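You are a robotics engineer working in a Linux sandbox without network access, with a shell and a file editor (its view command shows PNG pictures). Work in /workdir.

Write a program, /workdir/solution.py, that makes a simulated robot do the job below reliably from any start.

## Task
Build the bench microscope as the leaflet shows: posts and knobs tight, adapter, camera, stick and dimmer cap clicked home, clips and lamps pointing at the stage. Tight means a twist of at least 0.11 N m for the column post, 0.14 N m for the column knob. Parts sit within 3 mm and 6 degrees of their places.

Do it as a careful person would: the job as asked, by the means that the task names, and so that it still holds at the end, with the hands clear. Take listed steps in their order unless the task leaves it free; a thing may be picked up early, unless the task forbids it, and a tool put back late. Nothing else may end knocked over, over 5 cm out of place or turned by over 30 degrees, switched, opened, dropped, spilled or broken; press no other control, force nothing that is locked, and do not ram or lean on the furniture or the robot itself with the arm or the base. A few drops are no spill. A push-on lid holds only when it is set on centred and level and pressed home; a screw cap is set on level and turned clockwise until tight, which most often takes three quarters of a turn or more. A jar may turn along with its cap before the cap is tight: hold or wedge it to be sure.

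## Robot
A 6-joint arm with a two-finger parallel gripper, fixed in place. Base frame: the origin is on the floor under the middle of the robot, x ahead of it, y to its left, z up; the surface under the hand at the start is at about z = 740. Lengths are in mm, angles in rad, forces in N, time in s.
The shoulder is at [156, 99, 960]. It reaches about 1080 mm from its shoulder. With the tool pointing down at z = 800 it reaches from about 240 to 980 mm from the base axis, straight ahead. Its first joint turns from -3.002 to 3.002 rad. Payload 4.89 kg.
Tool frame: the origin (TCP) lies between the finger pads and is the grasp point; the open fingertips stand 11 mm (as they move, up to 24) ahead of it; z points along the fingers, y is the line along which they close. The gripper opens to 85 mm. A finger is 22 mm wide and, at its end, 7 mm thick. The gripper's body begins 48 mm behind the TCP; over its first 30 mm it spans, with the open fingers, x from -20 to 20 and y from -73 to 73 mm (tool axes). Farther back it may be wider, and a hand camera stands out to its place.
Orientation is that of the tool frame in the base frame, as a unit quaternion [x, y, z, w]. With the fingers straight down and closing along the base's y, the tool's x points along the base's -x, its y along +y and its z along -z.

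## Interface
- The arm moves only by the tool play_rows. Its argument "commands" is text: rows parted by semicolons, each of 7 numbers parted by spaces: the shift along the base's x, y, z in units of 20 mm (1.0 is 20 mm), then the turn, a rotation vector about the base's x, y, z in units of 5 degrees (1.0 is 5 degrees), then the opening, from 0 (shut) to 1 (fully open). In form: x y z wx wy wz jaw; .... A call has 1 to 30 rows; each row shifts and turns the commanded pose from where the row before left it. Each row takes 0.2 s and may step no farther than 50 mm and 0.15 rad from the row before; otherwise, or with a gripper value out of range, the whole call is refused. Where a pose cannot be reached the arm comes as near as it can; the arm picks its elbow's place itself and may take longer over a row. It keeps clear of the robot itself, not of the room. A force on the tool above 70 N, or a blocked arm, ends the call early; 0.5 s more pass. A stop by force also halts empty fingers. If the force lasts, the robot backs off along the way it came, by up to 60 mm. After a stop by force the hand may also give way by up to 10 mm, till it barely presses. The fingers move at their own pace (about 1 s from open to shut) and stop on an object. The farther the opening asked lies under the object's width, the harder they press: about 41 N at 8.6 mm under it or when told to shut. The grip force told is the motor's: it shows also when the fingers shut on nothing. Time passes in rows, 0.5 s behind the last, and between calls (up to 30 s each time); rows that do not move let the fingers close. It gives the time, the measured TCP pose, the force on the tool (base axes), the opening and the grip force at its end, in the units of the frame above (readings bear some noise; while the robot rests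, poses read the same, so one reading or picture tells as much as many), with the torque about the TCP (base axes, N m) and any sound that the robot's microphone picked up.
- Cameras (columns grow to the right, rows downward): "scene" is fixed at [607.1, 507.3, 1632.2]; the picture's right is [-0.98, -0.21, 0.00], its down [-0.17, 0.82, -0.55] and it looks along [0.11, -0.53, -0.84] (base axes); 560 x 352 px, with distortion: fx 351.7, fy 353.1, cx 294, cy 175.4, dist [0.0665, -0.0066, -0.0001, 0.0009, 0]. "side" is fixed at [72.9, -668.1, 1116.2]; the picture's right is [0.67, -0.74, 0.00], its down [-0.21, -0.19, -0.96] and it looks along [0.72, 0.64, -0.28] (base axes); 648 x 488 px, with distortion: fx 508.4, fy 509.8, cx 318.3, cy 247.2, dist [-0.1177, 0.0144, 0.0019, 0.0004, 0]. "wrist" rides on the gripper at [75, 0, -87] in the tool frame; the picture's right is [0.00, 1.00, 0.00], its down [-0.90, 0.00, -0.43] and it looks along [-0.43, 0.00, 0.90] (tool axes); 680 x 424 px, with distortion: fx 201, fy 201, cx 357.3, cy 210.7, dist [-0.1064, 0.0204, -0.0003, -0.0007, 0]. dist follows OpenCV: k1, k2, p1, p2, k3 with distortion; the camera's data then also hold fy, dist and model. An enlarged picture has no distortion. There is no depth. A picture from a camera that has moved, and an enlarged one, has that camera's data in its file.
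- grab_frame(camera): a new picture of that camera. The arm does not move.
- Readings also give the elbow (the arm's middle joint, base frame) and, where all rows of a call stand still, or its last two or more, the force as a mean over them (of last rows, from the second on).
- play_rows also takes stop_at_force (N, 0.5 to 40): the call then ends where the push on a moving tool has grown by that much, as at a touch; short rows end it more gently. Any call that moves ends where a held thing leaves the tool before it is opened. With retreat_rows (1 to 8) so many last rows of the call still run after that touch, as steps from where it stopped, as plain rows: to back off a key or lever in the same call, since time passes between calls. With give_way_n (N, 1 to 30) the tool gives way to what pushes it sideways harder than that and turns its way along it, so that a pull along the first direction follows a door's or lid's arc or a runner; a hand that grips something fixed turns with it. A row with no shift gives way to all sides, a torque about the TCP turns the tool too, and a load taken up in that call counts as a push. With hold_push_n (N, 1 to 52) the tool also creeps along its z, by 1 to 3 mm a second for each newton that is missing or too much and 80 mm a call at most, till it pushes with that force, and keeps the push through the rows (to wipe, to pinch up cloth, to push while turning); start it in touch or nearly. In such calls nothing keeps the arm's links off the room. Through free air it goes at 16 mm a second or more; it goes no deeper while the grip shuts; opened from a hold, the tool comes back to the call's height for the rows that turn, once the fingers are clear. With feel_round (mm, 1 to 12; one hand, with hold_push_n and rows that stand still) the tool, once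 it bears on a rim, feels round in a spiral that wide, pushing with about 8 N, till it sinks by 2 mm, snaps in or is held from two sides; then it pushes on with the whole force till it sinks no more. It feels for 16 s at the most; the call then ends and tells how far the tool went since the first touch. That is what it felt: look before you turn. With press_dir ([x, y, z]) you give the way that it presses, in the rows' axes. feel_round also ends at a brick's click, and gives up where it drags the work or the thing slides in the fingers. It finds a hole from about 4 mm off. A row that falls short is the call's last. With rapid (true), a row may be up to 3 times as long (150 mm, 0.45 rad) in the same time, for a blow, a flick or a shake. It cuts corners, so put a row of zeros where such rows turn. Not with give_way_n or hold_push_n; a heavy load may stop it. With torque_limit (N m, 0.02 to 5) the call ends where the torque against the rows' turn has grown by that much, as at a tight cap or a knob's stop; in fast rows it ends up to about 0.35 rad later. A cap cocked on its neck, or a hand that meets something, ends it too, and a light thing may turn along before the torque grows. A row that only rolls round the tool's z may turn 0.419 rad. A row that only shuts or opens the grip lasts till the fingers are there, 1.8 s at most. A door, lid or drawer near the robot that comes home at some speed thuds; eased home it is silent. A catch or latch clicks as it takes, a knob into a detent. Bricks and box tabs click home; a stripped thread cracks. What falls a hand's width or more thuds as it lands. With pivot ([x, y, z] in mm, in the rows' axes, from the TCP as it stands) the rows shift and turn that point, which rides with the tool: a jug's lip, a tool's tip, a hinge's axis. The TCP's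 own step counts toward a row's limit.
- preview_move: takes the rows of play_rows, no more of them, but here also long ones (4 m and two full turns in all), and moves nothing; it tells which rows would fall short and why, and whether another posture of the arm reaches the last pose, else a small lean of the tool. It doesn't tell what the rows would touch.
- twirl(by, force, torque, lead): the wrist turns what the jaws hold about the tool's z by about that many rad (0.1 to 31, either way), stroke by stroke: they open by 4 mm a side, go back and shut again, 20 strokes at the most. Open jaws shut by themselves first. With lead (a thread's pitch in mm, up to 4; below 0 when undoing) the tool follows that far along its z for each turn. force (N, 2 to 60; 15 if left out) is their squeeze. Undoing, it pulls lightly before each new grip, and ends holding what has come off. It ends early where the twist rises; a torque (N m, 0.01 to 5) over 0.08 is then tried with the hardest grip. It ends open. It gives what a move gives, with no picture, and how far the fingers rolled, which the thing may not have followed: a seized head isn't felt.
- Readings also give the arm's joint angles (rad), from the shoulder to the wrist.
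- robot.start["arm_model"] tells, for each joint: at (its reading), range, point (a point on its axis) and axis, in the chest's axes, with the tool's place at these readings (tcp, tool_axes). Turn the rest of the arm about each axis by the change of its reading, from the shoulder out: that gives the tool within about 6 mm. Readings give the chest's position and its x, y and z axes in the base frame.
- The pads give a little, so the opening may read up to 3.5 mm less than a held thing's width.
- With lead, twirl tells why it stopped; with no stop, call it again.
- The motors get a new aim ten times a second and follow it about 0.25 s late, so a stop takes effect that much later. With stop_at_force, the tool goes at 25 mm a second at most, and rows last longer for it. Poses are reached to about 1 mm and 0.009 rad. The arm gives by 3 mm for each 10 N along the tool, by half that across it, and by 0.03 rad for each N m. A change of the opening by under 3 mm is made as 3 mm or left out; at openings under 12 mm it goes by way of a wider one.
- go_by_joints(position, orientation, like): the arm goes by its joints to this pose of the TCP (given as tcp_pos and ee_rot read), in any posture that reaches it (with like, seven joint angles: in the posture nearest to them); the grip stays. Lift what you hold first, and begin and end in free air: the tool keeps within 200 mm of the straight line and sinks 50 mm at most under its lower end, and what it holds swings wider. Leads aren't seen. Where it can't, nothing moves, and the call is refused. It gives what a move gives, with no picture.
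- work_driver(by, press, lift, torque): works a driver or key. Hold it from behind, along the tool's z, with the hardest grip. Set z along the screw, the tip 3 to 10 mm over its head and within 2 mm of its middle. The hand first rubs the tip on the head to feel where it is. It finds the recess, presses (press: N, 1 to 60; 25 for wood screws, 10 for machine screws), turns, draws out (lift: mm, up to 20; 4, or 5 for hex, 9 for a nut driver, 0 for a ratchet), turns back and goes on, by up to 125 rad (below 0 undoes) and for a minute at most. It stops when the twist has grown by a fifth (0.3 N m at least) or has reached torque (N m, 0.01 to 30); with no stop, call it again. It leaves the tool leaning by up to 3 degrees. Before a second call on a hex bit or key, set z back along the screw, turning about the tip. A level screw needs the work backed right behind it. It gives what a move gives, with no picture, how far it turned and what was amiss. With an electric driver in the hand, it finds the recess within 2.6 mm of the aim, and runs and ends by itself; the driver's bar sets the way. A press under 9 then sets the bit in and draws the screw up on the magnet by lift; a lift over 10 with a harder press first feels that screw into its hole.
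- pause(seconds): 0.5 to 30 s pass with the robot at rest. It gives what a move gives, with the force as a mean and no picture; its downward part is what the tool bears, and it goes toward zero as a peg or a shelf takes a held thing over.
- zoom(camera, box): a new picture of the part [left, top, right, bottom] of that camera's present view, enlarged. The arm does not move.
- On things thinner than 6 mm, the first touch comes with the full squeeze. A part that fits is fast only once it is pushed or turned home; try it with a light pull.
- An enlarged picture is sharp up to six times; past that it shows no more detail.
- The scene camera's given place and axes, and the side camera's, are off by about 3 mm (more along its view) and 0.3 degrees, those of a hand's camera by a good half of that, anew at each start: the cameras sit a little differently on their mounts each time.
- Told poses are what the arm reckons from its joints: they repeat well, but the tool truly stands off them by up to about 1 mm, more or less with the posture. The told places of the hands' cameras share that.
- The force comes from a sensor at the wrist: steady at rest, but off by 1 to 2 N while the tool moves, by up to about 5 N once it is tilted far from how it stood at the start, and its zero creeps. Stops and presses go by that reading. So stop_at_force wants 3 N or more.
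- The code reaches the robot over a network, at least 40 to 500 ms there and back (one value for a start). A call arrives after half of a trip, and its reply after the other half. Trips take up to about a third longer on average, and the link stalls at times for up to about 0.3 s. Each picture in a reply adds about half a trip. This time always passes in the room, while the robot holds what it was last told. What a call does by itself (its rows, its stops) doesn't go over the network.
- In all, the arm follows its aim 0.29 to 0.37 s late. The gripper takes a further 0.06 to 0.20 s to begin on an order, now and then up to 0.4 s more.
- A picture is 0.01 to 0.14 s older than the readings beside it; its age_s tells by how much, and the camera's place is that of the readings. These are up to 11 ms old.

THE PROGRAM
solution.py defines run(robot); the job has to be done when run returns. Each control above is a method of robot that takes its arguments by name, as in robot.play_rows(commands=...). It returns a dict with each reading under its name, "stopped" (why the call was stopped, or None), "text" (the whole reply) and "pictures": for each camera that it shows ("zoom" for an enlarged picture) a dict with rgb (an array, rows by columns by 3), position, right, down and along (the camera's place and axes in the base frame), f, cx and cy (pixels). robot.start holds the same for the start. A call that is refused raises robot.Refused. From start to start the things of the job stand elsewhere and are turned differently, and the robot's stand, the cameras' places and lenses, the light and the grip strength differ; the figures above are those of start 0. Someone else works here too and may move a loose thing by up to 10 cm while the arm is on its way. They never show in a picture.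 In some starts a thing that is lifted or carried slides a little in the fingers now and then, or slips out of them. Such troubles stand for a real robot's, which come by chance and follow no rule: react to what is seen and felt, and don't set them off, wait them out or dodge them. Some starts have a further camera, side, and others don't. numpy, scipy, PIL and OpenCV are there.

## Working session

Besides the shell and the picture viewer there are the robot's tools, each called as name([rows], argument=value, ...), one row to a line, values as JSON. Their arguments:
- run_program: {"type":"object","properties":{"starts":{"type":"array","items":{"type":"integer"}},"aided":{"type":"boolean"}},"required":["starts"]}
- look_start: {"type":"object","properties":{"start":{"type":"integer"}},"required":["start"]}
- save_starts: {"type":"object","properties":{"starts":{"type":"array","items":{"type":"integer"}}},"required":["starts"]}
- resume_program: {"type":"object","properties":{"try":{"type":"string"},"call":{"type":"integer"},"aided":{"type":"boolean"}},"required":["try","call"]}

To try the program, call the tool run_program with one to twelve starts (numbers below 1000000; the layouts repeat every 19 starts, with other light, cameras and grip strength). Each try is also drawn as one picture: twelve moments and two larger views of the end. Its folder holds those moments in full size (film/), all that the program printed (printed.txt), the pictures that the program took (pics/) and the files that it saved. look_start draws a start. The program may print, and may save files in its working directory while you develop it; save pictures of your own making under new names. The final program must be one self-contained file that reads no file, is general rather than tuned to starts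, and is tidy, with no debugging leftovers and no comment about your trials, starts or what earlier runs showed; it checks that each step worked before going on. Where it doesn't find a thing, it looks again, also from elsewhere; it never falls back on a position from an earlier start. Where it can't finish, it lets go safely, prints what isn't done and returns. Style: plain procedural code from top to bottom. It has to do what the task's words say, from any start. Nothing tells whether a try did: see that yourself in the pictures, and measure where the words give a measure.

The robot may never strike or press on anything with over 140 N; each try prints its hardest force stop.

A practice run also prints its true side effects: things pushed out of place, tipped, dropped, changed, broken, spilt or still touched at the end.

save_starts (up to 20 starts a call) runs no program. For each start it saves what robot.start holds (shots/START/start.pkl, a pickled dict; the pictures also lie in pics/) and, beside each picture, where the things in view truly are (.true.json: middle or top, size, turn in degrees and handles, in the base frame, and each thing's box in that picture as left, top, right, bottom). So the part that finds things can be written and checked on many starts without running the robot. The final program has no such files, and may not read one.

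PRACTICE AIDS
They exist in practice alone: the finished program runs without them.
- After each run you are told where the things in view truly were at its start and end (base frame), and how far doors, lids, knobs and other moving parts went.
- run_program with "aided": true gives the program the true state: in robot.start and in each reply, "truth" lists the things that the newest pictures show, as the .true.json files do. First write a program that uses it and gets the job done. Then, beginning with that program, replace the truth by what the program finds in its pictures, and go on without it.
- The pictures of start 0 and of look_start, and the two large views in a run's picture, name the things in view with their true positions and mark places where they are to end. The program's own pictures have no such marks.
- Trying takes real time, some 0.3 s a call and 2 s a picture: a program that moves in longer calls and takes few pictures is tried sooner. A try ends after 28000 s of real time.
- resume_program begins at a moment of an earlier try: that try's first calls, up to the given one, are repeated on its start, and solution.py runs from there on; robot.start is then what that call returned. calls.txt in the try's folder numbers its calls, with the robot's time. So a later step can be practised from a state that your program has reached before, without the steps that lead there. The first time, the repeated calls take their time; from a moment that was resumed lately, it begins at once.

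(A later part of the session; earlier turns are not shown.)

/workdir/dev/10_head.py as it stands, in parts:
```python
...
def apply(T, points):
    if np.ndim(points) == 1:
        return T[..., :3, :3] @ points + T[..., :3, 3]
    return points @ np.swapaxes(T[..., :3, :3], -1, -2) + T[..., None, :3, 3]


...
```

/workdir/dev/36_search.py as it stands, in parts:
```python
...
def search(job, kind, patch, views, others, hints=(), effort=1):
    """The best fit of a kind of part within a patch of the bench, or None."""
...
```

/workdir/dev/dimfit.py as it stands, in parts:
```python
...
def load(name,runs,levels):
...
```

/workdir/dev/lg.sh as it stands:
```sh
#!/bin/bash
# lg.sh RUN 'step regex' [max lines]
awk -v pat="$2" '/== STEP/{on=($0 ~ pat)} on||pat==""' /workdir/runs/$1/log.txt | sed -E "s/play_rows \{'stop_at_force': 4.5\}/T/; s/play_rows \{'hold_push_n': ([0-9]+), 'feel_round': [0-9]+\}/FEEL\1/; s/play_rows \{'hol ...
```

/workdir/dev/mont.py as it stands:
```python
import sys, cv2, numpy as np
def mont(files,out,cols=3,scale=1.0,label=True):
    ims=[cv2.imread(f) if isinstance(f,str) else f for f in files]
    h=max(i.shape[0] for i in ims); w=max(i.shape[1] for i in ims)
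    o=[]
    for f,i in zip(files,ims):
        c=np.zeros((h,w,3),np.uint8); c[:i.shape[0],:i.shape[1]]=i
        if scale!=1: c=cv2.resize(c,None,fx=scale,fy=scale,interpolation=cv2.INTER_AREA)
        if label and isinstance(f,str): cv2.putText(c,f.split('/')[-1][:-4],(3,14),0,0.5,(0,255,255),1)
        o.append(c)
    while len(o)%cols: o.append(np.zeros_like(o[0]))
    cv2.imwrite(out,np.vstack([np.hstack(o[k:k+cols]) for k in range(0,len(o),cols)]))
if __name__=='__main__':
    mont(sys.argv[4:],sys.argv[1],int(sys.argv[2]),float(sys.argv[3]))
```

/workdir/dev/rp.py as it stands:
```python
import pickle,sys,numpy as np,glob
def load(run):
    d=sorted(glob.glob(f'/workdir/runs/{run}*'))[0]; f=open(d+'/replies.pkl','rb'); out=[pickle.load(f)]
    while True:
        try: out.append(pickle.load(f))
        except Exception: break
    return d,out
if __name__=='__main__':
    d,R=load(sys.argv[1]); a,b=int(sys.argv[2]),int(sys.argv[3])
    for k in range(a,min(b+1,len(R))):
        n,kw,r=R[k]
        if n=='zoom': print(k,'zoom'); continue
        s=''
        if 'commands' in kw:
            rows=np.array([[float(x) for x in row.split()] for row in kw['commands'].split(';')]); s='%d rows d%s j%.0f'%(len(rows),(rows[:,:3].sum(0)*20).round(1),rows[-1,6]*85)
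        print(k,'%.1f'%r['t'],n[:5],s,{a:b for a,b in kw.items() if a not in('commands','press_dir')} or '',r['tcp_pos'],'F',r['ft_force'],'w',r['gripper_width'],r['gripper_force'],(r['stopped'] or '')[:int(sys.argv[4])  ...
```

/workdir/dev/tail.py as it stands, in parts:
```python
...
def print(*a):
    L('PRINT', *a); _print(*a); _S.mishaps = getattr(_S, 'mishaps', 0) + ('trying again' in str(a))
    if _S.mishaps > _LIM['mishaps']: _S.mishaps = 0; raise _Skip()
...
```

```bash
cd /workdir; cat runs/024_start80/solution.py; cat > solution.py <<'E'
import numpy as np
from scipy.spatial.transform import Rotation
def run(robot):
    def jaw(w):
        return robot.play_rows(commands='0 0 0 0 0 0 %.4f' % (w / 85))
    def row(d, w, j): return '%.4f %.4f %.4f %.4f %.4f %.4f %.4f' % (*np.array(d) / 20, *np.array(w) / 5, j / 85)
    robot.pause(seconds=0.5)
    robot.zoom(camera='wrist', box=[190, 60, 530, 272])
    for w in (17, 21, 28): r = jaw(w)
    robot.zoom(camera='scene', box=[200, 60, 480, 236])
    y = Rotation.from_quat(r['ee_rot']).as_matrix()[:, 1]; rng = np.random.default_rng(0); piv = np.array([-2.8, -5.8, -33]); z3 = np.zeros(3)
    for th in (3, 3.5, 4, 3, 5):
        out = []
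        for k in range(20):
            r = jaw(0); w = r['gripper_width']
            if w < 16:
                print('gone before', th, k, w, out); return
            a = y * th * (-1) ** k; d = np.r_[rng.normal(0, 0.15, 2), 0]
            s = piv - Rotation.from_rotvec(np.radians(a)).apply(piv) + d
            r = robot.play_rows(commands='; '.join([row((0, 0, 2), z3, 0), row(s / 2, a / 2, 0), row(s / 2, a / 2, 0), row((0, 0, -2), z3, 0), row(z3, z3, 0)]))
            r = jaw(w - 1); out.append(r['gripper_force'])
            r = robot.play_rows(commands='; '.join([row(z3, z3, 28), row(z3, z3, 28), row(-s / 2, -a / 2, 28), row(-s / 2, -a / 2, 28)]))
            if r.get('heard'): print(th, k, r['heard'])
        print(th, 'fine', out, r['tcp_pos'])
        robot.zoom(camera='scene', box=[200, 60, 480, 236])
E
```

```text
import cv2, numpy as np
def run(robot):
    def show(tag):
        robot.zoom(camera='wrist', box=[190, 60, 530, 272])
    r = robot.pause(seconds=0.5); print('start', r['tcp_pos'], r['ft_force'], r['wrist_torque'], r['gripper_width'])
    show('a')
    for w in (17, 21, 25, 29, 33, 37):
        r = robot.play_rows(commands='0 0 0 0 0 0 %.4f' % (w / 85))
        print(w, r['tcp_pos'], r['ft_force'], r['wrist_torque'], r['gripper_width'], r['gripper_force'], r.get('heard'))
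        show(w)
```

resume_program(try="023_start80", call=469)

```text
start 80: the program ran to its end; ended at 995 s after 31 calls; force stops 0; side effects: scope lamp1 on the floor; picture: runs/032_start80/film.png
truly, at the start (base frame, mm): stage plate middle [550.0, 143.0, 760.0], turned -88.0 degrees; stage clip middle [562.0, 310.0, 753.0], turned 127.0 degrees; spacer tube middle [667.0, 341.0, 777.0], turned -89.0 degrees; stage clip middle [483.0, 273.0, 754.0], turned 71.0 degrees; spacer tube middle [489.0, 67.0, 785.0], turned 129.0 degrees; lens arm middle [708.0, 158.0, 765.0], turned -90.0 degrees; ring light middle [786.0, -45.0, 764.0], turned 91.0 degrees; zoom lens middle [639.0, -196.0, 790.0], turned 129.0 degrees; small monitor middle [747.0, -182.0, 787.0], turned -90.0 degrees; side lamp middle [802.0, -206.0, 776.0], turned -68.0 degrees; side lamp middle [785.0, -349.0, 784.0], turned -47.0 degrees; column post middle [755.0, 300.0, 800.0], turned 180.0 degrees; column post middle [755.0, 256.0, 800.0], turned 180.0 degrees; column knob middle [620.0, 296.0, 760.0], turned 180.0 degrees; column knob middle [704.0, 267.0, 760.0], turned -75.0 degrees; mount adapter middle [646.0, -311.0, 759.0], turned -34.0 degrees
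truly, at the end (base frame, mm): stage plate middle [602.0, -21.0, 770.0], turned -90.0 degrees; stage clip middle [602.0, 16.0, 771.0], turned -90.0 degrees; spacer tube middle [688.0, 9.0, 803.0], turned -149.0 degrees; stage clip middle [603.0, -58.0, 771.0], turned 88.0 degrees; spacer tube middle [688.0, -52.0, 803.0], turned 143.0 degrees; lens arm middle [708.0, 158.0, 765.0], turned -90.0 degrees; ring light middle [786.0, -45.0, 764.0], turned 92.0 degrees; zoom lens middle [639.0, -196.0, 790.0], turned 129.0 degrees; small monitor middle [747.0, -182.0, 787.0], turned -90.0 degrees; side lamp middle [649.0, -93.0, 790.0], turned 123.0 degrees; side lamp middle [-18.0, 577.0, 9.0], turned 40.0 degrees; column post middle [688.0, -51.0, 819.0], turned 111.0 degrees; column post middle [688.0, 9.0, 819.0], turned 156.0 degrees; column knob middle [620.0, 296.0, 760.0], turned -180.0 degrees; column knob middle [704.0, 267.0, 760.0], turned -75.0 degrees; mount adapter middle [646.0, -311.0, 759.0], turned -34.0 degrees
3 5 thud, thud, thud
gone before 3 6 0.0 [1.7, 1.4, 4.9, 5.1, 4.6, 0.1]
```

```bash
cd /workdir; cat > solution.py <<'E'
import numpy as np
from scipy.spatial.transform import Rotation
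def run(robot):
    def jaw(w):
        return robot.play_rows(commands='0 0 0 0 0 0 %.4f' % (w / 85))
    def row(d, w, j): return '%.4f %.4f %.4f %.4f %.4f %.4f %.4f' % (*np.array(d) / 20, *np.array(w) / 5, j / 85)
    robot.pause(seconds=0.5)
    robot.zoom(camera='wrist', box=[190, 60, 530, 272])
    for w in (17, 21, 28): r = jaw(w)
    y = Rotation.from_quat(r['ee_rot']).as_matrix()[:, 1]; rng = np.random.default_rng(0); piv = np.array([-2.8, -5.8, -33]); z3 = np.zeros(3)
    for th in (3, 3.5, 4, 3, 5):
        for k in range(20):
            r = jaw(0); w = r['gripper_width']
            if w < 16:
                print('gone before', th, k, w); return
            a = y * th * (-1) ** k; d = np.r_[rng.normal(0, 0.15, 2), 0]
            s = piv - Rotation.from_rotvec(np.radians(a)).apply(piv) + d
            r = robot.play_rows(commands='; '.join([row((0, 0, 5.5), z3, 0), row(s / 2, a / 2, 0), row(s / 2, a / 2, 0), row((0, 0, -0.5), z3, 0), row(z3, z3, 0)]))
            r = robot.play_rows(commands='; '.join([row(z3, z3, 28), row(z3, z3, 28), row(-s / 2, -a / 2, 28), row(-s / 2, -a / 2, 28), row((0, 0, -5), z3, 28)]))
            if r.get('heard'): print(th, k, r['heard'])
        print(th, 'fine', r['tcp_pos'])
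        robot.zoom(camera='wrist', box=[290, 190, 430, 290])
E
```

```text
(no output)
```

resume_program(try="023_start80", call=469)

```text
start 80: the program ran to its end; ended at 981 s after 21 calls; force stops 0; side effects: none; picture: runs/033_start80/film.png
truly, at the start (base frame, mm): stage plate middle [550.0, 143.0, 760.0], turned -88.0 degrees; stage clip middle [562.0, 310.0, 753.0], turned 127.0 degrees; spacer tube middle [667.0, 341.0, 777.0], turned -89.0 degrees; stage clip middle [483.0, 273.0, 754.0], turned 71.0 degrees; spacer tube middle [489.0, 67.0, 785.0], turned 129.0 degrees; lens arm middle [708.0, 158.0, 765.0], turned -90.0 degrees; ring light middle [786.0, -45.0, 764.0], turned 91.0 degrees; zoom lens middle [639.0, -196.0, 790.0], turned 129.0 degrees; small monitor middle [747.0, -182.0, 787.0], turned -90.0 degrees; side lamp middle [802.0, -206.0, 776.0], turned -68.0 degrees; side lamp middle [785.0, -349.0, 784.0], turned -47.0 degrees; column post middle [755.0, 300.0, 800.0], turned 180.0 degrees; column post middle [755.0, 256.0, 800.0], turned 180.0 degrees; column knob middle [620.0, 296.0, 760.0], turned 180.0 degrees; column knob middle [704.0, 267.0, 760.0], turned -75.0 degrees; mount adapter middle [646.0, -311.0, 759.0], turned -34.0 degrees
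truly, at the end (base frame, mm): stage plate middle [601.0, -20.0, 770.0], turned -89.0 degrees; stage clip middle [597.0, 17.0, 771.0], turned -101.0 degrees; spacer tube middle [686.0, 11.0, 803.0], turned -147.0 degrees; stage clip middle [602.0, -57.0, 771.0], turned 89.0 degrees; spacer tube middle [687.0, -48.0, 803.0], turned 146.0 degrees; lens arm middle [708.0, 158.0, 765.0], turned -90.0 degrees; ring light middle [786.0, -45.0, 764.0], turned 92.0 degrees; zoom lens middle [639.0, -196.0, 790.0], turned 129.0 degrees; small monitor middle [747.0, -182.0, 787.0], turned -90.0 degrees; side lamp middle [649.0, -91.0, 790.0], turned 120.0 degrees; side lamp middle [612.0, 19.0, 782.0], turned 30.0 degrees; column post middle [687.0, -49.0, 819.0], turned 112.0 degrees; column post middle [686.0, 11.0, 819.0], turned 157.0 degrees; column knob middle [620.0, 296.0, 760.0], turned -180.0 degrees; column knob middle [704.0, 267.0, 760.0], turned -75.0 degrees; mount adapter middle [646.0, -311.0, 759.0], turned -34.0 degrees
gone before 3 5 0.0
```

```bash
cd /workdir/dev; cat > e.py <<'E'
import re,glob,numpy as np,collections
rows=[]
for f in sorted(glob.glob('/workdir/runs/02[0-3]_start*/log.txt')):
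    step=None;cur=None
    for l in open(f):
        m=re.search(r'== STEP (\d+)',l)
        if m: step=int(m[1]);cur=None
        if step not in (8,9): continue
        m=re.search(r'plan \S+ cost \S+ w(\d+) lean (\d+) open \S+ tilt (\d+)/(\d+)',l)
        if m: plan=tuple(map(int,m.groups()))
        m=re.search(r'inspect True .* t(\d+) y',l)
        if m: t=int(m[1])
        if ' picked ' in l: cur=dict(f=f.split('/')[-2][-2:],plan=plan,t=t,g=[],peck=0)
        m=re.search(r'grip (ok|SLIP) w \S+ (\S+) .*\[(.*)\] \[(.*)\]',l)
        if m and cur: cur['g'].append((m[1],float(m[2]),np.array(m[3].split(),float),np.array(m[4].split(),float)))
        if cur and 'PUSH' in l or cur and 'hold_push' in l: cur['peck']+=1
        if ' sink ' in l and cur and cur['g']: rows.append(cur); cur=None
by=collections.defaultdict(list)
for r in rows:
    tot=sum(g[3] for g in r['g']); slip=any(g[0]=='SLIP' for g in r['g'])
    by[(r['plan'][0],r['plan'][1],r['t']>10)].append('%s:%s%.1f/q%.2f%s'%(r['f'],'S' if slip else '',tot[1],r['g'][-1][1],'P'*r['peck']))
for k in sorted(by): print(k,' '.join(by[k]))
E
python e.py; sed -n 1,249p 35_vision.py
```

```text
(16, 0, False) 65:0.2/q0.62 84:-0.7/q0.66
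(16, 330, False) 56:-1.0/q0.79P 58:S-1.7/q0.81P 75:-1.3/q0.80 76:-1.2/q0.80 83:0.8/q0.73
(16, 345, False) 59:S-0.8/q0.77 61:-0.4/q0.71 63:S-0.1/q0.71 66:-0.5/q0.79P 70:0.0/q0.75 78:-1.1/q0.67P 79:-0.3/q0.72 80:0.2/q0.76 81:0.1/q0.79 82:0.1/q0.76 82:-0.1/q0.69 85:S-16.9/q0.80P
(18, 0, False) 51:0.6/q0.59 52:0.7/q0.62P 59:0.4/q0.50 71:0.6/q0.60 78:S0.6/q0.59
(18, 15, False) 49:-0.1/q0.66P 50:-0.2/q0.55 52:-0.3/q0.73 53:0.1/q0.79 53:0.2/q0.82 54:-0.5/q0.67 55:0.2/q0.77 56:S-0.1/q0.77 57:-0.8/q0.64 58:-0.1/q0.73 60:-0.3/q0.79 60:-0.7/q0.55 62:1.4/q0.76 64:1.4/q0.77 64:S0.7/q0.73 66:S-1.9/q0.82 67:1.9/q0.75 68:-0.2/q0.58 68:-1.6/q0.55 69:S1.6/q0.73 71:0.5/q0.76 72:0.4/q0.78 72:0.3/q0.71PP 73:0.4/q0.76PP 74:0.9/q0.74 74:-0.1/q0.73 75:-0.3/q0.77 77:S1.9/q0.74 77:1.2/q0.76 79:0.7/q0.64 81:0.2/q0.78 83:0.7/q0.73 85:-0.3/q0.72 86:0.3/q0.62 87:0.7/q0.51 87:0.1/q0.77
(18, 15, True) 77:-0.7/q0.58
(18, 60, True) 48:0.4/q0.76P 57:-0.3/q0.75 76:-0.6/q0.75
(18, 330, False) 49:-0.2/q0.72P 55:-0.7/q0.65PP 62:0.2/q0.60 63:S2.7/q0.60 70:2.2/q0.54P 80:S-2.7/q0.37P
(18, 330, True) 67:0.3/q0.64P 86:-0.2/q0.56
(18, 345, False) 48:-0.5/q0.68P 50:-0.4/q0.69 51:-0.5/q0.65 54:0.8/q0.62 61:0.4/q0.60PP 65:0.0/q0.35 69:-0.2/q0.62 73:-0.4/q0.71PP 84:0.4/q0.64
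(18, 345, True) 78:-0.7/q0.55
# ---------------------------------------------------------------- matching parts to pictures

SIDES = directions(140)
EDGE_SAMPLES, SKIN_SAMPLES = 40, 16
LOOSE, LEVEL = vec(10, 10, 10, 20, 20, 20), vec(10, 10, 10, 1, 1, 20)


def camera_pose(picture):
    u, _, vt = np.linalg.svd(np.stack([picture['right'], picture['down'], picture['along']], 1))
    return pose(picture['position'], u @ vt)


def view_of(job, picture):
    told = camera_pose(picture)
    return Record(told=told, pose=told @ job.mount_error, f=picture['f'], centre=vec(picture['cx'], picture['cy']),
                  image=cv2.GaussianBlur(picture['rgb'], (0, 0), 0.8), size=vec(*picture['rgb'].shape[1::-1]),
                  hand=Record(kind=Record(solids=gripper(round(job.width))[:7]), pose=job.tool), edges=None)


def project(view, points):
    """Pixel coordinates, and pixels per mm, of points in the base frame."""
    seen = apply(inverse(view.pose), points)
    scale = view.f / np.maximum(seen[..., 2], 5)
    return seen[..., :2] * scale[..., None] + view.centre, scale


def in_picture(view, pixels, border=0):
    return np.all((pixels > border) & (pixels < view.size - 2 - border), -1)


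def frames(view, points, radius):
    """Whether balls of a radius round the points reach into the picture."""
    pixels, scale = project(view, points)
    return in_picture(view, pixels, -radius * scale[..., None])


def colour_table(mat):
    """How well each of 32 x 32 x 32 colours fits each stuff, given the colour of the mat."""
    cube = np.stack(np.meshgrid(*[np.arange(4, 256, 8, dtype=np.float32)] * 3, indexing='ij'), -1).reshape(-1, 3)
    table = np.zeros((len(STUFFS), len(cube)), np.float32)
    for row, (tints, dim, bright) in zip(table, COLOURS.values()):
        for tint in tints:
            for light in np.geomspace(dim, bright, 16):
                expected = np.minimum(mat * tint * light, 252)
                tolerance = 0.025 + 0.1 * math.log(max(tint) / min(tint)) + 3 / (expected.mean() + 25)
                ratio = np.log((cube + 25) / (expected + 25).astype(np.float32))
                level = ratio.mean(1)
                misfit = np.sum((ratio - level[:, None]) ** 2, 1) / tolerance ** 2 + (level / 0.12) ** 2
                np.maximum(row, np.exp(-0.5 * misfit), out=row)
    table[STUFFS.index('any')] = 0.5
    return np.minimum(1.3 * table, 1)


def find_edges(view):
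    """Makes a view's half-size maps of colours and of the distances to sharp edges of each direction."""
    soft = np.log(view.image.astype(np.float32) + 25) * 1000
    dx, dy = cv2.Sobel(soft, cv2.CV_32F, 1, 0), cv2.Sobel(soft, cv2.CV_32F, 0, 1)
    edges = cv2.Canny(dx.astype(np.int16), dy.astype(np.int16), 110, 240, L2gradient=True)
    slope = np.sqrt(np.max(dx * dx + dy * dy, 2))
    edges[slope < 4.0 * cv2.medianBlur((slope / 4).clip(0, 255).astype(np.uint8), 11) + 80] = 0
    _, chain, stats, _ = cv2.connectedComponentsWithStats(edges)
    rows, cols = np.nonzero((edges > 0) & (stats[chain, cv2.CC_STAT_AREA] > 6))
    dx, dy = dx[rows, cols], dy[rows, cols]
    along = np.arctan2(dx, -dy)[np.arange(len(rows)), np.argmax(dx * dx + dy * dy, 1)] * 8 / math.pi
    small = (view.image[::2, ::2] >> 3).astype(np.uint16)
    view.colours = small[..., 0] << 10 | small[..., 1] << 5 | small[..., 2]
    view.edges = np.empty((8, *view.colours.shape), np.uint8)
    for k in range(8):
        blank = np.ones(view.colours.shape, np.uint8)
        alike = np.abs(wrapped(along - k, 8)) < 1
        blank[rows[alike] // 2, cols[alike] // 2] = 0
        view.edges[k] = 4 * np.minimum(cv2.distanceTransform(blank, cv2.DIST_L2, 3), 63)


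def prepare(view, things, under=()):
    """Maps what things cover in a view, and the distance to edges that neither they nor what lies under them account for."""
    if view.edges is None:
        find_edges(view)
    view.covered, known = np.zeros((2, *view.colours.shape), np.uint8)
    for thing in [view.hand, *things, *under]:
        for body in thing.kind.solids:
            pixels = project(view, apply(thing.pose, body.corners))[0].clip(-9000, 9000)
            hull = cv2.convexHull(np.round(pixels / 2).astype(np.int32))
            cv2.polylines(known, [hull], True, 1, 4)
            if thing not in under:
                cv2.fillConvexPoly(view.covered, hull, 1)
    view.covered[[0, -1]] = view.covered[:, [0, -1]] = 1
    view.nearest = cv2.distanceTransform((view.edges.min(0) > 0) | view.covered | known, cv2.DIST_L2, 3)


def cells(view, cols, rows):
    """Flat indices of pixels in the half-size maps; what lies outside lands on their covered rim."""
    height, width = view.colours.shape
    return (rows / 2).clip(0, height - 1).astype(np.int32) * width + (cols / 2).clip(0, width - 1).astype(np.int32)


def sight(kind, side, stride):
    """Edge points, points a step along those edges and skin points, as seen from one side; and the skin's stuffs."""
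    if (side, stride) not in kind.sights:
        eye = kind.middle + 250 * SIDES[side]
        edges = spread(outline(kind, eye, EDGE_SAMPLES), EDGE_SAMPLES // stride)
        skin = spread(facing(kind, eye, SKIN_SAMPLES), SKIN_SAMPLES // stride)
        points = np.vstack([edges[:, :3], edges[:, :3] + edges[:, 3:6], skin[:, :3]])
        kind.sights[side, stride] = np.vstack([points.T, np.ones(len(points))]).astype(np.float32), skin[:, 6].astype(int)
    return kind.sights[side, stride]


def rate(job, kind, poses, views, slack, stride=1):
    """How well the part fits the prepared views at each pose, from 0 to 1; slack is the misfit allowed."""
    total, weights, count = np.zeros(len(poses)), np.full(len(poses), 0.4), EDGE_SAMPLES // stride
    middles = apply(poses, kind.middle)
    for view in views:
        inside = np.flatnonzero(frames(view, middles, 0.5 * kind.radius))
        lens = np.array([[view.f, 0, view.centre[0]], [0, view.f, view.centre[1]], [0, 0, 1]]) @ inverse(view.pose)[:3]
        for index in np.array_split(inside, len(inside) // 2000 + 1) if len(inside) else []:
            towards = np.einsum('ki,kij->kj', view.pose[:3, 3] - middles[index], poses[index, :3, :3])
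            sides, which = np.unique(np.argmax(towards @ SIDES.T, 1), return_inverse=True)
            points, stuffs = (np.array(column)[which] for column in zip(*[sight(kind, side, stride) for side in sides]))
            cols, rows, depth = np.swapaxes((lens @ poses[index]).astype(np.float32) @ points, 0, 1)
            cols, rows = cols / np.maximum(depth, 5), rows / np.maximum(depth, 5)
            way = np.arctan2(rows[:, count:2 * count] - rows[:, :count], cols[:, count:2 * count] - cols[:, :count])
            edge, skin = cells(view, cols[:, :count], rows[:, :count]), cells(view, cols[:, 2 * count:], rows[:, 2 * count:])
            distance = view.edges.take(((way * (8 / math.pi) + 8.5).astype(np.int32) & 7) * view.colours.size + edge)
            misfit = distance / (2 * float(slack * view.f) / np.maximum(depth[:, :1], 5) + 2)
            free_edge, free_skin = view.covered.take(edge) == 0, view.covered.take(skin) == 0
            edge_fit = np.where(free_edge, np.exp(-0.5 * misfit ** 2), 0.3).mean(1)
            skin_fit = np.where(free_skin, job.colours[stuffs, view.colours.take(skin)], 0.6).mean(1)
            total[index] += free_edge.mean(1) * edge_fit * (0.25 + 0.75 * skin_fit)
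            weights[index] += free_edge.mean(1)
    return total / weights


def climb(job, kind, poses, views, steps, freedom=np.ones(6), axes=np.eye(3)):
    """Improves each pose by random trials of shrinking size; returns the poses, best first, and their ratings."""
    for step in steps:
        moves = job.random.normal(size=(len(poses), 36, 6)) * freedom * step * job.random.uniform(0.3, 1, (36, 1))
        moves[:, 0] = 0
        turns = Rotation.from_rotvec(moves[..., 3:].reshape(-1, 3) @ axes.T * (1.5 / kind.radius)).as_matrix()
        trials = nudged(poses[:, None], moves[..., :3] @ axes.T, turns.reshape(len(poses), 36, 3, 3), kind.middle)
        ratings = rate(job, kind, trials.reshape(-1, 4, 4), views, step).reshape(len(poses), 36)
        poses, ratings = trials[np.arange(len(poses)), ratings.argmax(1)], ratings.max(1)
    order = np.argsort(-ratings)
    return poses[order], ratings[order]


def nudged(poses, shift, rotation, about):
    """The poses shifted, and turned about a point of the part."""
    turned = rotation @ poses[..., :3, :3]
    return pose(apply(poses, about) + shift - turned @ about, turned)


def nearest_edges(view, pixels, normals, reach):
    """Offsets, along the normals, to the best edges within reach (pixels), and how clear those are."""
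    step = max(0.5, reach / 10)
    offsets = np.arange(-math.ceil(reach / step) - 2, math.ceil(reach / step) + 3) * step
    lines = pixels[:, None] + offsets[:, None] * normals[:, None]
    profile = sum(cv2.remap(view.image, (lines + side * normals[:, None, ::-1] * (1, -1)).astype(np.float32), None,
                            cv2.INTER_LINEAR).astype(np.float32) for side in (-1.5, 0, 1.5)) / 3
    slope = np.linalg.norm(profile[:, 2:] - profile[:, :-2], axis=2) / (profile.mean((1, 2))[:, None] + 30)
    before, here, after = slope[:, :-2], slope[:, 1:-1], slope[:, 2:]
    clear = np.where((here >= before) & (here > after), here ** 2 / (here ** 2 + (0.1 * step) ** 2), 0)
    best = np.arange(len(pixels)), np.argmax(clear * np.exp(-(offsets[2:-2] / reach) ** 2), 1)
    between = 0.5 * (before - after)[best] / np.minimum((before - 2 * here + after)[best], -1e-9)
    return offsets[2:-2][best[1]] + step * between.clip(-1, 1), clear[best]


def in_sight(view, points, others):
    """Which points show in the view, with neither the hand nor other things before them."""
    shows = in_picture(view, project(view, points)[0], 4)
    for other in [view.hand, *others]:
        back = inverse(other.pose)
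        shows[shows] = ~hidden(other.kind.solids, apply(back, points[shows]), apply(back, view.pose[:3, 3]),
                               0.8 if other is view.hand else -0.4)
    return shows


def refine(job, kind, start, views, others, reaches=(3, 2, 1.2, 0.8, 0.6), doubt=LOOSE, axes=np.eye(3), calibrate=False):
    """Fits the part's edges to those in the views, by least squares.

    doubt tells how far (mm, degrees) the pose may differ from the start along the axes. Each view may
    shift a little, as the arm's readings do. With calibrate the camera's seat on the hand is fitted too.
    """
    views = [view for view in views if frames(view, apply(start, kind.middle), 0.7 * kind.radius)]
    place, state = start, np.zeros(12 + 3 * len(views))
    prior = np.diag(np.r_[doubt[:3], np.radians(doubt[3:]), vec(4, 4, 6, 0.01, 0.01, 0.01) * (1 if calibrate else 1e-4),
                          np.full(3 * len(views), 0.35)] ** -2)
    prior[:3, :3], prior[3:6, 3:6] = axes @ prior[:3, :3] @ axes.T, axes @ prior[3:6, 3:6] @ axes.T
    others = [other for other in others if may_hide(other, kind, start, views)]
    for number, reach in enumerate(reaches):
        if number % 2 == 0:
            samples = [outline(kind, apply(inverse(place), view.pose[:3, 3]), 130) for view in views]
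            shown = [in_sight(view, apply(place, rows[:, :3]), others) for view, rows in zip(views, samples)]
        rows = []
        for k, view in enumerate(views):
            if shown[k].sum() > 5:
                slopes, misses, clear, sigma = edge_equations(view, kind, place, samples[k][shown[k]], reach,
                                                              state[6:12], state[12 + 3 * k:15 + 3 * k])
                block_row = np.zeros((len(misses), len(state)))
                block_row[:, :12], block_row[:, 12 + 3 * k:15 + 3 * k] = slopes, -slopes[:, :3]
                rows.append((block_row, misses, clear, sigma))
        if not rows:
            return Record(kind=kind, pose=start, edges=0.0, colour=0.0, quality=0.0, shown=0.0)
        slopes, misses, clear, sigma = (np.concatenate(column) for column in zip(*rows))
        change = np.zeros(len(state))
        for _ in range(4):
            weight = 0.15 * clear / sigma ** 2 / (1 + ((misses - slopes @ change) / (0.3 * reach + sigma)) ** 2) ** 2
            change = np.linalg.solve(slopes.T @ (slopes * weight[:, None]) + prior, slopes.T @ (weight * misses) - prior @ state)
        state += change
        place = nudged(place, change[:3], Rotation.from_rotvec(change[3:6]).as_matrix(), kind.middle)
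    edges = np.mean(clear * np.exp(-0.5 * ((misses - slopes @ change) / (1.3 * sigma)) ** 2))
    colour = colour_fit(job, kind, place, views, others)
    return Record(kind=kind, pose=place, edges=edges, colour=colour, quality=edges * (0.25 + 0.75 * colour),
                  shown=sum(s.mean() for s in shown if len(s)),
                  mount_change=pose(state[6:9], Rotation.from_rotvec(state[9:12]).as_matrix()))


def edge_equations(view, kind, place, samples, reach, mount_change, shift):
    """For edge samples: how their images move with part and camera, and how far off the edges are (mm)."""
    camera = shifted(view.pose @ pose(mount_change[:3], Rotation.from_rotvec(mount_change[3:]).as_matrix()), shift)
    points = apply(place, samples[:, :3])
    seen = apply(inverse(camera), points)
    way = samples[:, 3:6] @ place[:3, :3].T @ camera[:3, :3]
    flat, scale = seen[:, :2] / seen[:, 2:], view.f / seen[:, 2]
    normals = unit(way[:, :2] - flat * way[:, 2:])[:, ::-1] * (1, -1)
    offsets, clear = nearest_edges(view, flat * view.f + view.centre, normals, max(2, reach * scale.mean()))
    across = np.column_stack([normals, -np.sum(normals * flat, 1)])
    outward = across @ camera[:3, :3].T
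    slopes = np.hstack([outward, np.cross(points - apply(place, kind.middle), outward), -across, -np.cross(seen, across)])
    return slopes, offsets / scale, clear, 0.15 + 0.4 / scale


def may_hide(other, kind, place, views):
    """Whether another thing lies near enough to a line of sight on the part to hide some of it."""
    target, between = apply(place, kind.middle), apply(other.pose, other.kind.middle)
    ways = unit(np.reshape([view.pose[:3, 3] for view in views], (-1, 3)) - target)
    nearest = target + np.maximum(ways @ (between - target), 0)[:, None] * ways
    return np.any(np.linalg.norm(nearest - between, axis=1) < kind.radius + other.kind.radius)


def colour_fit(job, kind, place, views, others):
    fits = [np.zeros(1)]
    for view in views:
        skin = facing(kind, apply(inverse(place), view.pose[:3, 3]), 40, 0.25)
        skin = skin[in_sight(view, apply(place, skin[:, :3]), others) & (skin[:, 6] != STUFFS.index('any'))]
        cols, rows = np.round(project(view, apply(place, skin[:, :3]))[0]).astype(int).T
        fits.append(job.colours[skin[:, 6].astype(int), (view.image[rows, cols] >> 3) @ np.array([1024, 32, 1])])
    return np.concatenate(fits).mean()
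```

```bash
cd /workdir/dev; cat lib.py | head -120; ./lg.sh 022_start70 'STEP [89] ' 26 150
```

```text
import pickle,sys,time,glob,os
for _f in sorted(glob.glob('/workdir/dev/[0-9][0-9]_*.py')): exec(compile(open(_f).read(),_f,'exec'))
import mont; DBG=0
def show(T): return '%s tilt %.1f yaw %.1f'%(T[:3,3].round(1),angle_between(T[:3,2],Z),heading(T[:3,0]))
KINDS=catalogue()
def mkjob():
    return Record(kinds=KINDS,mount_error=np.eye(4),random=np.random.default_rng(0),things=[],slabs=[],mirages=[],failures=[],step=None,steps=[],room=None,held=None,holders=None,arm=read_arm(pickle.load(open('/workdir/shots/0/start.pkl','rb'))),colours=np.ones((len(STUFFS),32768),np.float32))
def lv(job,path):
    c=pickle.load(open(path,'rb')); job.tool=pose(c['tcp'],c['R']); job.width=c['w']; v=view_of(job,c); v.name=path; return v
def draw(v,things,centre=None,half=150,scale=2,gamma=0.7):
    im=cv2.resize(v.image[:,:,::-1],None,fx=scale,fy=scale,interpolation=cv2.INTER_CUBIC); im=(255*(im/255.)**gamma).astype(np.uint8)
    for t in things:
        uv=(project(v,apply(t.pose,outline(t.kind,apply(inverse(t.pose),v.pose[:3,3]),500)[:,:3]))[0]+0.5)*scale-0.5
        for a in uv:
            if abs(a).max()<5000: cv2.circle(im,(int(a[0]*16),int(a[1]*16)),9,(255,0,255),-1,cv2.LINE_AA,4)
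    if centre is not None:
        c=(project(v,centre)[0]*scale).clip(-500,3000).astype(int)
        im=cv2.copyMakeBorder(im,1000,3000,1000,3000,0)[c[1]+1000-half:c[1]+1000+half,c[0]+1000-half:c[0]+1000+half].copy()
    return im
NAMES={'small monitor':'monitor','mount adapter':'adapter'}
def layout(i,which='lr'):
    job=mkjob(); job.base,job.mount_error=pickle.load(open('/workdir/dev/cal.pkl','rb'))[i]
    job.truth=pickle.load(open(f'/workdir/data/{i}/truth.pkl','rb'))[1]
    job.views=[lv(job,f'/workdir/data/{i}/{c}{k}.pkl') for k in range(8) for c in which]
    P=grid(job.base[:3,3]+vec(15,0,-18),140,330,8); P=P[np.abs(P[:,1]-job.base[1,3])>100]; px=[]
    for v in job.views:
        uv=project(v,P[in_sight(v,P,[])])[0].astype(int); px.append(v.image[uv[:,1],uv[:,0]])
    job.mat=np.median(np.vstack(px),0); job.colours=colour_table(job.mat); job.base=Record(kind=KINDS['base'],pose=job.base); job.things=[job.base]; job.slabs=[Record(kind=KINDS['mat'],pose=job.base.pose@pose((15,0,-18))),job.base]; job.table=job.base.pose[2,3]-26; job.map_middle=job.base.pose[:2,3]
    return job
def versus(job,f):
    ts=[t for t in job.truth if NAMES.get(t['name'],t['name'])==f.kind.name]
    if not ts: return None
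    c=apply(f.pose,f.kind.middle); t=min(ts,key=lambda t:np.linalg.norm(c-t['centre']))
    tl=angle_between(f.pose[:3,2],Z)
    return np.linalg.norm(c-t['centre']),abs(tl-t['tilt']) if f.kind.name!='spacer tube' else min(abs(tl-t['tilt']),abs(180-tl-t['tilt']))
def gt(i): return [Record(kind=KINDS[n],pose=T) for n,T in pickle.load(open(f'/workdir/data/{i}/gt.pkl','rb'))]
def crops(job,t,n=4,half=110,scale=1.6,things=None):
    c=apply(t.pose,t.kind.middle); vs=[v for v in job.views if in_picture(v,project(v,c)[0],10)]
    vs=sorted(vs,key=lambda v:-project(v,c)[1])[:n]
    ims=[draw(v,things or [t],c,half,half/t.kind.radius/project(v,c)[1]*0.8) for v in vs]
    return ims+[np.zeros((2*half,2*half,3),np.uint8)]*(n-len(ims))
import rp
def runview(job,d,R,k):
    r=R[k][2]; p=dict(r['pictures']['zoom']); p['rgb']=cv2.imread(sorted(glob.glob(d+'/pics/*_zoom.png'),key=lambda f:int(f.split('/')[-1].split('_')[0]))[sum(x[0]=='zoom' for x in R[1:k])])[:,:,::-1].copy()
    j=k
    while R[j][0]=='zoom': j-=1
    r=R[j][2]; job.tool=pose(r['tcp_pos'],Rotation.from_quat(r['ee_rot']).as_matrix()); job.width=r['gripper_width']; v=view_of(job,p); v.k=k; return v
def fromrun(run,n=1):
    d,R=rp.load(run); job=mkjob(); s=pickle.load(open(f'{d}/stock{n}.pkl','rb')); job.mount_error=s['mount']; job.d,job.R=d,R
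    job.slabs=[Record(kind=KINDS['mat'],pose=s['slabs'][0]),Record(kind=KINDS['base'],pose=s['slabs'][1])]; job.base=job.slabs[1]
    job.table=job.base.pose[2,3]-26; job.map_middle=job.base.pose[:2,3]; job.floor=s['floor'].astype(np.float32); job.steps=leaflet(KINDS)
    job.zooms=[k for k in range(1,len(R)) if R[k][0]=='zoom']
    job.views=[runview(job,d,R,k) for k in job.zooms[s['pics']-s.get('views',24):s['pics']]]
    job.found=[Record(kind=KINDS[a],pose=T,belief=b) for a,T,b in s['things'][1:] if a in KINDS]; job.things=[job.base]
    around = apply(job.base.pose, grid(-BASE_OVER_MAT * Z, 130, 300, 8))
    pixels = [view.image[tuple(project(view, around[in_sight(view, around, job.things)])[0].astype(int).T[::-1])] for view in job.views]
    if pixels: job.mat=np.median(np.vstack(pixels), 0); job.colours = colour_table(job.mat)
    else: job.colours=pickle.load(open(sorted(glob.glob(d+'/state*.pkl'))[0],'rb'))['colours'].astype(np.float32)
    job.lens=R[0]['pictures']['wrist']; job.mount=inverse(pose(R[0]['tcp_pos'],Rotation.from_quat(R[0]['ee_rot']).as_matrix()))@camera_pose(job.lens); job.width=85
    job.kit=refine(job, job.kinds['cleaning kit'], shifted(job.slabs[0].pose,-8*Z), job.views, [], (8, 5, 3, 2), vec(8, 8, 0.01, 0.01, 0.01, 1)); job.kit.belief=1
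    job.rel=lambda T:'(%.1f %.1f %.1f t%.1f y%.0f)'%(*(T[:3,3]-job.base.pose[:3,3]),angle_between(T[:3,2],Z),heading(T[:3,0]))
    return job
def heightpic(job,h,things=()):
    im=cv2.applyColorMap(((h-job.table).clip(0,100)/100)**0.6*255*1.0 if 0 else (((h-job.table).clip(0,100)/100)**0.6*255).astype(np.uint8),cv2.COLORMAP_TURBO)
    for t in things: im.reshape(-1,3)[map_cells(job,apply(t.pose,t.kind.points))]=255
    return im[::-1,::-1].copy()
def atstep(run,k):
    """job as at the beginning of step k, with helper job.pic(n)"""
    d,R=rp.load(run); job=mkjob(); s=pickle.load(open('%s/state%02d.pkl'%(d,k),'rb')); job.d,job.R=d,R
    job.things=[Record(kind=KINDS[n],pose=T,belief=b) for n,T,b in s['things']]; job.base=job.things[0]
    job.slabs=[Record(kind=KINDS['mat'],pose=s['slabs'][0]),job.base]; job.mount_error=s['mount']; job.floor=s['floor'].astype(np.float32); job.colours=s['colours'].astype(np.float32)
    job.table=job.base.pose[2,3]-26; job.map_middle=job.base.pose[:2,3]; job.steps=leaflet(KINDS); job.step=job.steps[k]
    job.kit=next((t for t in job.things if t.kind.name=='cleaning kit'),None); job.holders=s.get('holders',np.zeros((0,3)))
    for st,p in zip(job.steps,s['parts']):
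        if p is not None: st.part,st.done,st.fast=job.things[p],True,True
    job.zooms=[j for j in range(1,len(R)) if R[j][0]=='zoom']; job.pic=lambda n: runview(job,d,R,job.zooms[n-1])
    job.lens=R[0]['pictures']['wrist']; job.mount=inverse(pose(R[0]['tcp_pos'],Rotation.from_quat(R[0]['ee_rot']).as_matrix()))@camera_pose(job.lens); job.width=85
    job.rel=lambda T:'(%.1f %.1f %.1f t%.1f y%.0f)'%(*(T[:3,3]-job.base.pose[:3,3]),angle_between(T[:3,2],Z),heading(T[:3,0]))
    return job
c512 p166 == STEP 8 side lamp cpu 101 real 1239 mem 311
c518 p169 inspect True 0.66 (80.4 -233.8 -17.6 t1 y154) moved 0.8 
c518 p169 plan 1.8s cost 6.5 w16 lean 345 open 26/26 tilt 16/15 at [ 0.9 0. 73.1] to (30.1 -74.0 -11.0 t0 y123)
c527 p170 picked w 15.8 last look q0.82 s1.00 [-0.6 -0.2 0. ] err [-0.3 0. -0.3]
c530 p171 grip ok w 15.8 0.74 0.75 0.81 0.75 0.75 [-0.1 0.2 -0.2] [-0.3 -0.1 0.2]
c535 p172 grip ok w 15.8 0.75 0.75 0.76 0.67 0.76 [-0.3 -0. -0.2] [0. 0.1 0. ]
c536 p173 sighted e0.76 s0.58 [0.5 0.1 0. ]
c541 p173 sink True off [-0.2 0.1 -0. ] F [-1.5 0.7 -0.7]
c549 p175 inspect True 0.73 (31.3 -73.1 -11.6 t1 y123) moved 1.9 misfit 1.4 -0.6 1.3 0.3
c549 p175 == STEP 9 side lamp cpu 104 real 1292 mem 323
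c555 p178 inspect True 0.67 (167.1 -296.2 -17.1 t1 y-1) moved 0.2 
c555 p178 plan 1.2s cost 4.9 w18 lean 330 open 28/28 tilt 31/30 at [-8.4 0. 39.2] to (29.9 74.0 -11.0 t0 y-123)
c563 p179 picked w 18.0 last look q0.73 s1.00 [ 0.3 -0. 0. ] err [-0. 0. -0.5]
c566 p180 grip ok w 18.0 0.55 0.65 0.59 0.61 0.65 [-0.1 0.2 -0.1] [ 0.2 1.3 -0.1]
c571 p181 grip ok w 17.6 0.54 0.56 0.59 0.60 0.61 [-0.1 0.3 -0.1] [-0.6 0.9 -0.3]
c572 p182 sighted e0.78 s0.56 [0.5 0.3 0. ]
c575 p182 T [34.4 81.7 38.7] F [-0.8, -1.1, -1.1] w 17.6
c576 p182 PUSH9 [34.8 81.8 38.6] F [-2.8, -1.6, 7.5] w 17.6
c578 p182 play_rows {'stop_at_force': 7} [35.7 81.4 38.7] F [-0.5, -0.6, -0.6] w 17.6
c579 p182 play_rows {'stop_at_force': 7} [33. 81.2 38.5] F [-0.8, -0.2, -1.2] w 17.6
c580 p182 play_rows {'stop_at_force': 7} [35.5 83.3 38.6] F [-0.7, -0.3, -1.1] w 17.6
c583 p182 sink True off [-0.4 -1.3 -0.1] F [-0.9 -0.7 0.4]
c591 p184 inspect True 0.65 (30.7 74.3 -11.0 t1 y-115) moved 1.5 misfit 0.8 -0.0 1.4 8.2
c591 p184 plan 0.2s cost 7.9 w16 lean 0 open 26/26 tilt 1/0 at [-4.6 0. 77.1] to (30.7 74.4 -11.0 t0 y-123)
c599 p185 picked w 15.8 last look q0.68 s1.00 [-0.1 0.3 -0. ] err [-0.4 0. -0.6]
c602 p185 T [32.6 78.8 65.7] F [-1.3, 0.4, 1.0] w 15.8
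```

```bash
cd /workdir/dev; cat > e.py <<'E'
import re,glob,numpy as np,collections,rp
from scipy.spatial.transform import Rotation
by=collections.defaultdict(list)
for f in sorted(glob.glob('/workdir/runs/02[0-3]_start*/log.txt')):
    step=None;cur=None;R=None
    for l in open(f):
        m=re.search(r'== STEP (\d+)',l)
        if m: step=int(m[1]);cur=None
        if step not in (8,9): continue
        m=re.search(r'plan \S+ cost \S+ w(\d+) lean (\d+) open \S+ tilt (\d+)/(\d+)',l)
        if m: plan=tuple(map(int,m.groups()))
        if ' picked ' in l: cur=dict(plan=plan,g=[],peck=0)
        m=re.search(r'grip (ok|SLIP) w \S+ (\S+) .*\[(.*)\] \[(.*)\]',l)
        if m and cur: cur['g'].append((m[1],float(m[2]),np.array(m[3].split(),float),np.array(m[4].split(),float)))
        if cur and "'stop_at_force': 7" in l: cur['peck']+=1
        m=re.search(r'c(\d+) p\d+ sink (\w+) off \[(.*?)\] F \[(.*)\]',l)
        if m and cur and cur['g']:
            R=R or rp.load(f.split('/')[-2])[1]; r=R[int(m[1])][2]; Q=Rotation.from_quat(r['ee_rot']).as_matrix()
            y=Q[:,1]*(1,1,0); y/=np.linalg.norm(y); x=np.cross(y,[0,0,-1]); off=np.array(m[3].split(),float)
            d=sum(g[2] for g in cur['g']); tot=sum(g[3] for g in cur['g'])
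            by[cur['plan'][:2]].append('%s%s off(%.1f %.1f) k%d d(%.1f %.1f %.1f) r(%.1f %.1f)'%(f.split('/')[-2][-2:],'S' if any(g[0]=='SLIP' for g in cur['g']) else ' ',off@x,off@y,cur['peck'],*d,tot[0],tot[1])); cur=None
for k in [(18,330),(18,345),(18,15)]:
    print(k); v=by[k]
    for i in range(0,len(v),3): print('  ',' | '.join(v[i:i+3]))
E
python e.py
```

```text
(18, 330)
   49  off(-1.5 -0.4) k4 d(0.1 -0.3 0.6) r(-0.7 -0.2) | 55  off(0.0 0.5) k0 d(0.4 0.3 0.7) r(0.3 -0.7) | 62  off(-0.3 0.3) k0 d(-0.1 -0.1 0.2) r(-0.1 0.2)
   63S off(-0.3 -0.3) k0 d(0.7 -0.5 3.1) r(4.5 2.7) | 67  off(-0.2 0.8) k0 d(-0.3 -0.4 -0.3) r(-1.1 0.3) | 70  off(-1.3 0.4) k3 d(-0.2 0.5 -0.2) r(-0.4 2.2)
   80S off(-1.3 -0.3) k3 d(0.9 -1.3 -0.8) r(5.9 -2.7) | 86  off(-0.1 0.1) k0 d(-0.3 0.3 0.2) r(-1.3 -0.2)
(18, 345)
   48  off(-0.2 -0.3) k0 d(-0.2 -0.6 0.0) r(0.4 -0.5) | 50  off(-0.1 0.1) k0 d(-0.4 -0.3 -0.1) r(-0.3 -0.4) | 51  off(-0.3 -0.5) k0 d(-0.3 -0.2 -0.1) r(-0.5 -0.5)
   54  off(-0.2 0.5) k0 d(-0.4 -0.1 -0.1) r(-0.4 0.8) | 61  off(0.2 0.3) k0 d(-0.5 0.2 -0.2) r(0.6 0.4) | 65  off(0.1 -0.3) k0 d(0.0 -0.6 0.0) r(-0.6 0.0)
   69  off(0.0 0.4) k0 d(-0.5 -0.3 -0.1) r(0.2 -0.2) | 73  off(-0.2 -0.2) k0 d(-0.3 0.2 -0.1) r(0.1 -0.4) | 78  off(-0.3 -0.5) k0 d(-0.4 -0.3 -0.2) r(-0.3 -0.7)
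   84  off(0.2 0.5) k0 d(-0.2 0.6 -0.2) r(1.1 0.4)
(18, 15)
   49  off(0.3 0.2) k0 d(-0.7 0.1 -0.3) r(0.3 -0.1) | 50  off(-0.4 0.2) k0 d(0.1 -0.2 0.2) r(-1.1 -0.2) | 52  off(0.0 0.3) k0 d(-0.2 -0.3 0.4) r(-0.9 -0.3)
   53  off(0.4 0.0) k0 d(-0.5 0.1 0.2) r(0.2 0.1) | 53  off(-0.4 -0.4) k0 d(0.0 0.0 0.3) r(-0.4 0.2) | 54  off(-0.5 0.3) k0 d(-0.2 0.1 -0.1) r(-0.1 -0.5)
   55  off(-0.2 0.3) k0 d(-0.1 0.2 0.4) r(0.7 0.2) | 56S off(-0.5 0.4) k0 d(-1.5 -0.2 2.0) r(0.0 -0.1) | 57  off(0.3 0.7) k0 d(-0.3 0.1 -0.3) r(0.0 -0.8)
   58  off(0.0 0.0) k0 d(-0.1 0.0 0.2) r(2.0 -0.1) | 60  off(-0.4 -0.3) k0 d(0.0 0.0 0.4) r(0.2 -0.3) | 60  off(0.1 0.1) k0 d(-0.7 0.0 -0.2) r(-1.0 -0.7)
   62  off(0.3 0.1) k0 d(-0.2 0.3 0.3) r(0.8 1.4) | 64  off(-0.1 0.2) k0 d(-0.1 0.5 0.0) r(0.6 1.4) | 64S off(0.3 0.1) k0 d(-1.8 0.6 1.2) r(0.8 0.7)
   66S off(-0.0 -0.3) k0 d(-0.4 -0.5 4.2) r(1.2 -1.9) | 67  off(-0.1 -0.0) k0 d(-0.4 0.6 0.2) r(0.2 1.9) | 68  off(0.0 0.4) k0 d(-0.5 0.1 -0.2) r(-0.6 -0.2)
   68  off(0.5 -0.5) k0 d(-0.5 0.2 -0.4) r(-1.1 -1.6) | 69S off(-0.4 0.1) k0 d(-1.4 0.6 2.3) r(-3.1 1.6) | 71  off(0.5 -0.0) k0 d(-0.1 0.1 0.2) r(0.3 0.5)
   72  off(-0.3 -0.2) k0 d(-0.6 -0.4 -0.1) r(-0.8 0.4) | 72  off(-0.2 -0.6) k0 d(-0.3 0.1 0.1) r(0.6 0.3) | 73  off(-0.3 -0.1) k0 d(-0.4 0.2 0.3) r(0.6 0.4)
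   74  off(0.1 0.1) k0 d(-0.3 0.0 0.3) r(-0.3 0.9) | 74  off(-0.3 -0.1) k0 d(0.0 -0.2 0.5) r(0.3 -0.1) | 75  off(-0.3 0.2) k0 d(0.1 -0.6 0.2) r(-0.4 -0.3)
   77S off(-0.2 0.1) k0 d(-1.6 -0.5 1.8) r(-0.8 1.9) | 77  off(-0.2 -0.1) k0 d(0.0 -0.1 -0.2) r(-0.3 -0.7) | 77  off(0.2 0.3) k0 d(-0.1 0.0 0.3) r(-0.4 1.2)
   79  off(-0.3 0.2) k0 d(-0.4 0.6 0.2) r(0.3 0.7) | 81  off(0.4 -0.1) k0 d(-0.3 -0.6 0.1) r(-0.4 0.2) | 83  off(-0.2 -0.3) k0 d(0.0 -0.4 0.2) r(-0.8 0.7)
   85  off(0.1 -0.3) k0 d(-0.5 0.1 0.0) r(-0.9 -0.3) | 86  off(-0.1 0.4) k0 d(0.1 0.6 -0.2) r(-0.6 0.3) | 87  off(-0.3 -0.2) k0 d(-0.2 -0.2 0.0) r(0.3 0.7)
   87  off(-0.2 0.2) k0 d(-0.2 0.0 0.1) r(0.7 0.1)
```

```bash
cd /workdir/dev; cat > e.py <<'E'
import re,glob,numpy as np,collections
by=collections.defaultdict(collections.Counter)
for f in sorted(glob.glob('/workdir/runs/019_start*/log.txt')+glob.glob('/workdir/runs/02[0-3]_start*/log.txt')):
    step=None;cur=None
    for l in open(f):
        m=re.search(r'== STEP (\d+)',l)
        if m: step=int(m[1]);cur=None;last=None
        if step not in (8,9): continue
        m=re.search(r'plan \S+ cost \S+ w(\d+) lean (\d+) open \S+ tilt (\d+)/(\d+) at \[(.*?)\]',l)
        if m: plan=tuple(map(int,m.groups()[:4]))
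        m=re.search(r'inspect (\w+) .*',l)
        if m:
            ins=l; mm=re.search(r'misfit (\S+) (\S+) (\S+) (\S+)',l)
            if cur and cur[1]: by[cur[0]]['yaw>4']+=bool(mm and abs(float(mm[4]))>3.9); by[cur[0]]['lost']+=not mm or m[1]=='False'
            cur=None
        if ' picked ' in l: cur=[(plan[0],'adj' if 'misfit' in ins else 'mv'),False,False]; by[cur[0]]['n']+=1
        if cur and 'grip SLIP' in l and not cur[2]: cur[2]=True; by[cur[0]]['slip']+=1
        if cur and 'PRINT' in l: by[cur[0]][l.split('lamp: ')[-1][:34]]+=1; cur=None
        if cur and ' sink True' in l: cur[1]=True
for k in sorted(by): print(k,dict(by[k]))
E
python e.py
```

```text
(16, 'adj') {'n': 14, 'yaw>4': 0, 'lost': 0}
(16, 'mv') {'n': 38, 'yaw>4': 1, 'lost': 0, 'slip': 7, 'the side lamp does not go in; tryi': 1}
(18, 'adj') {'n': 5, 'the arm fell short; trying again\n': 1, 'yaw>4': 1, 'lost': 0}
(18, 'mv') {'n': 66, 'yaw>4': 15, 'lost': 2, 'slip': 8}
(72, 'mv') {'n': 2}
```

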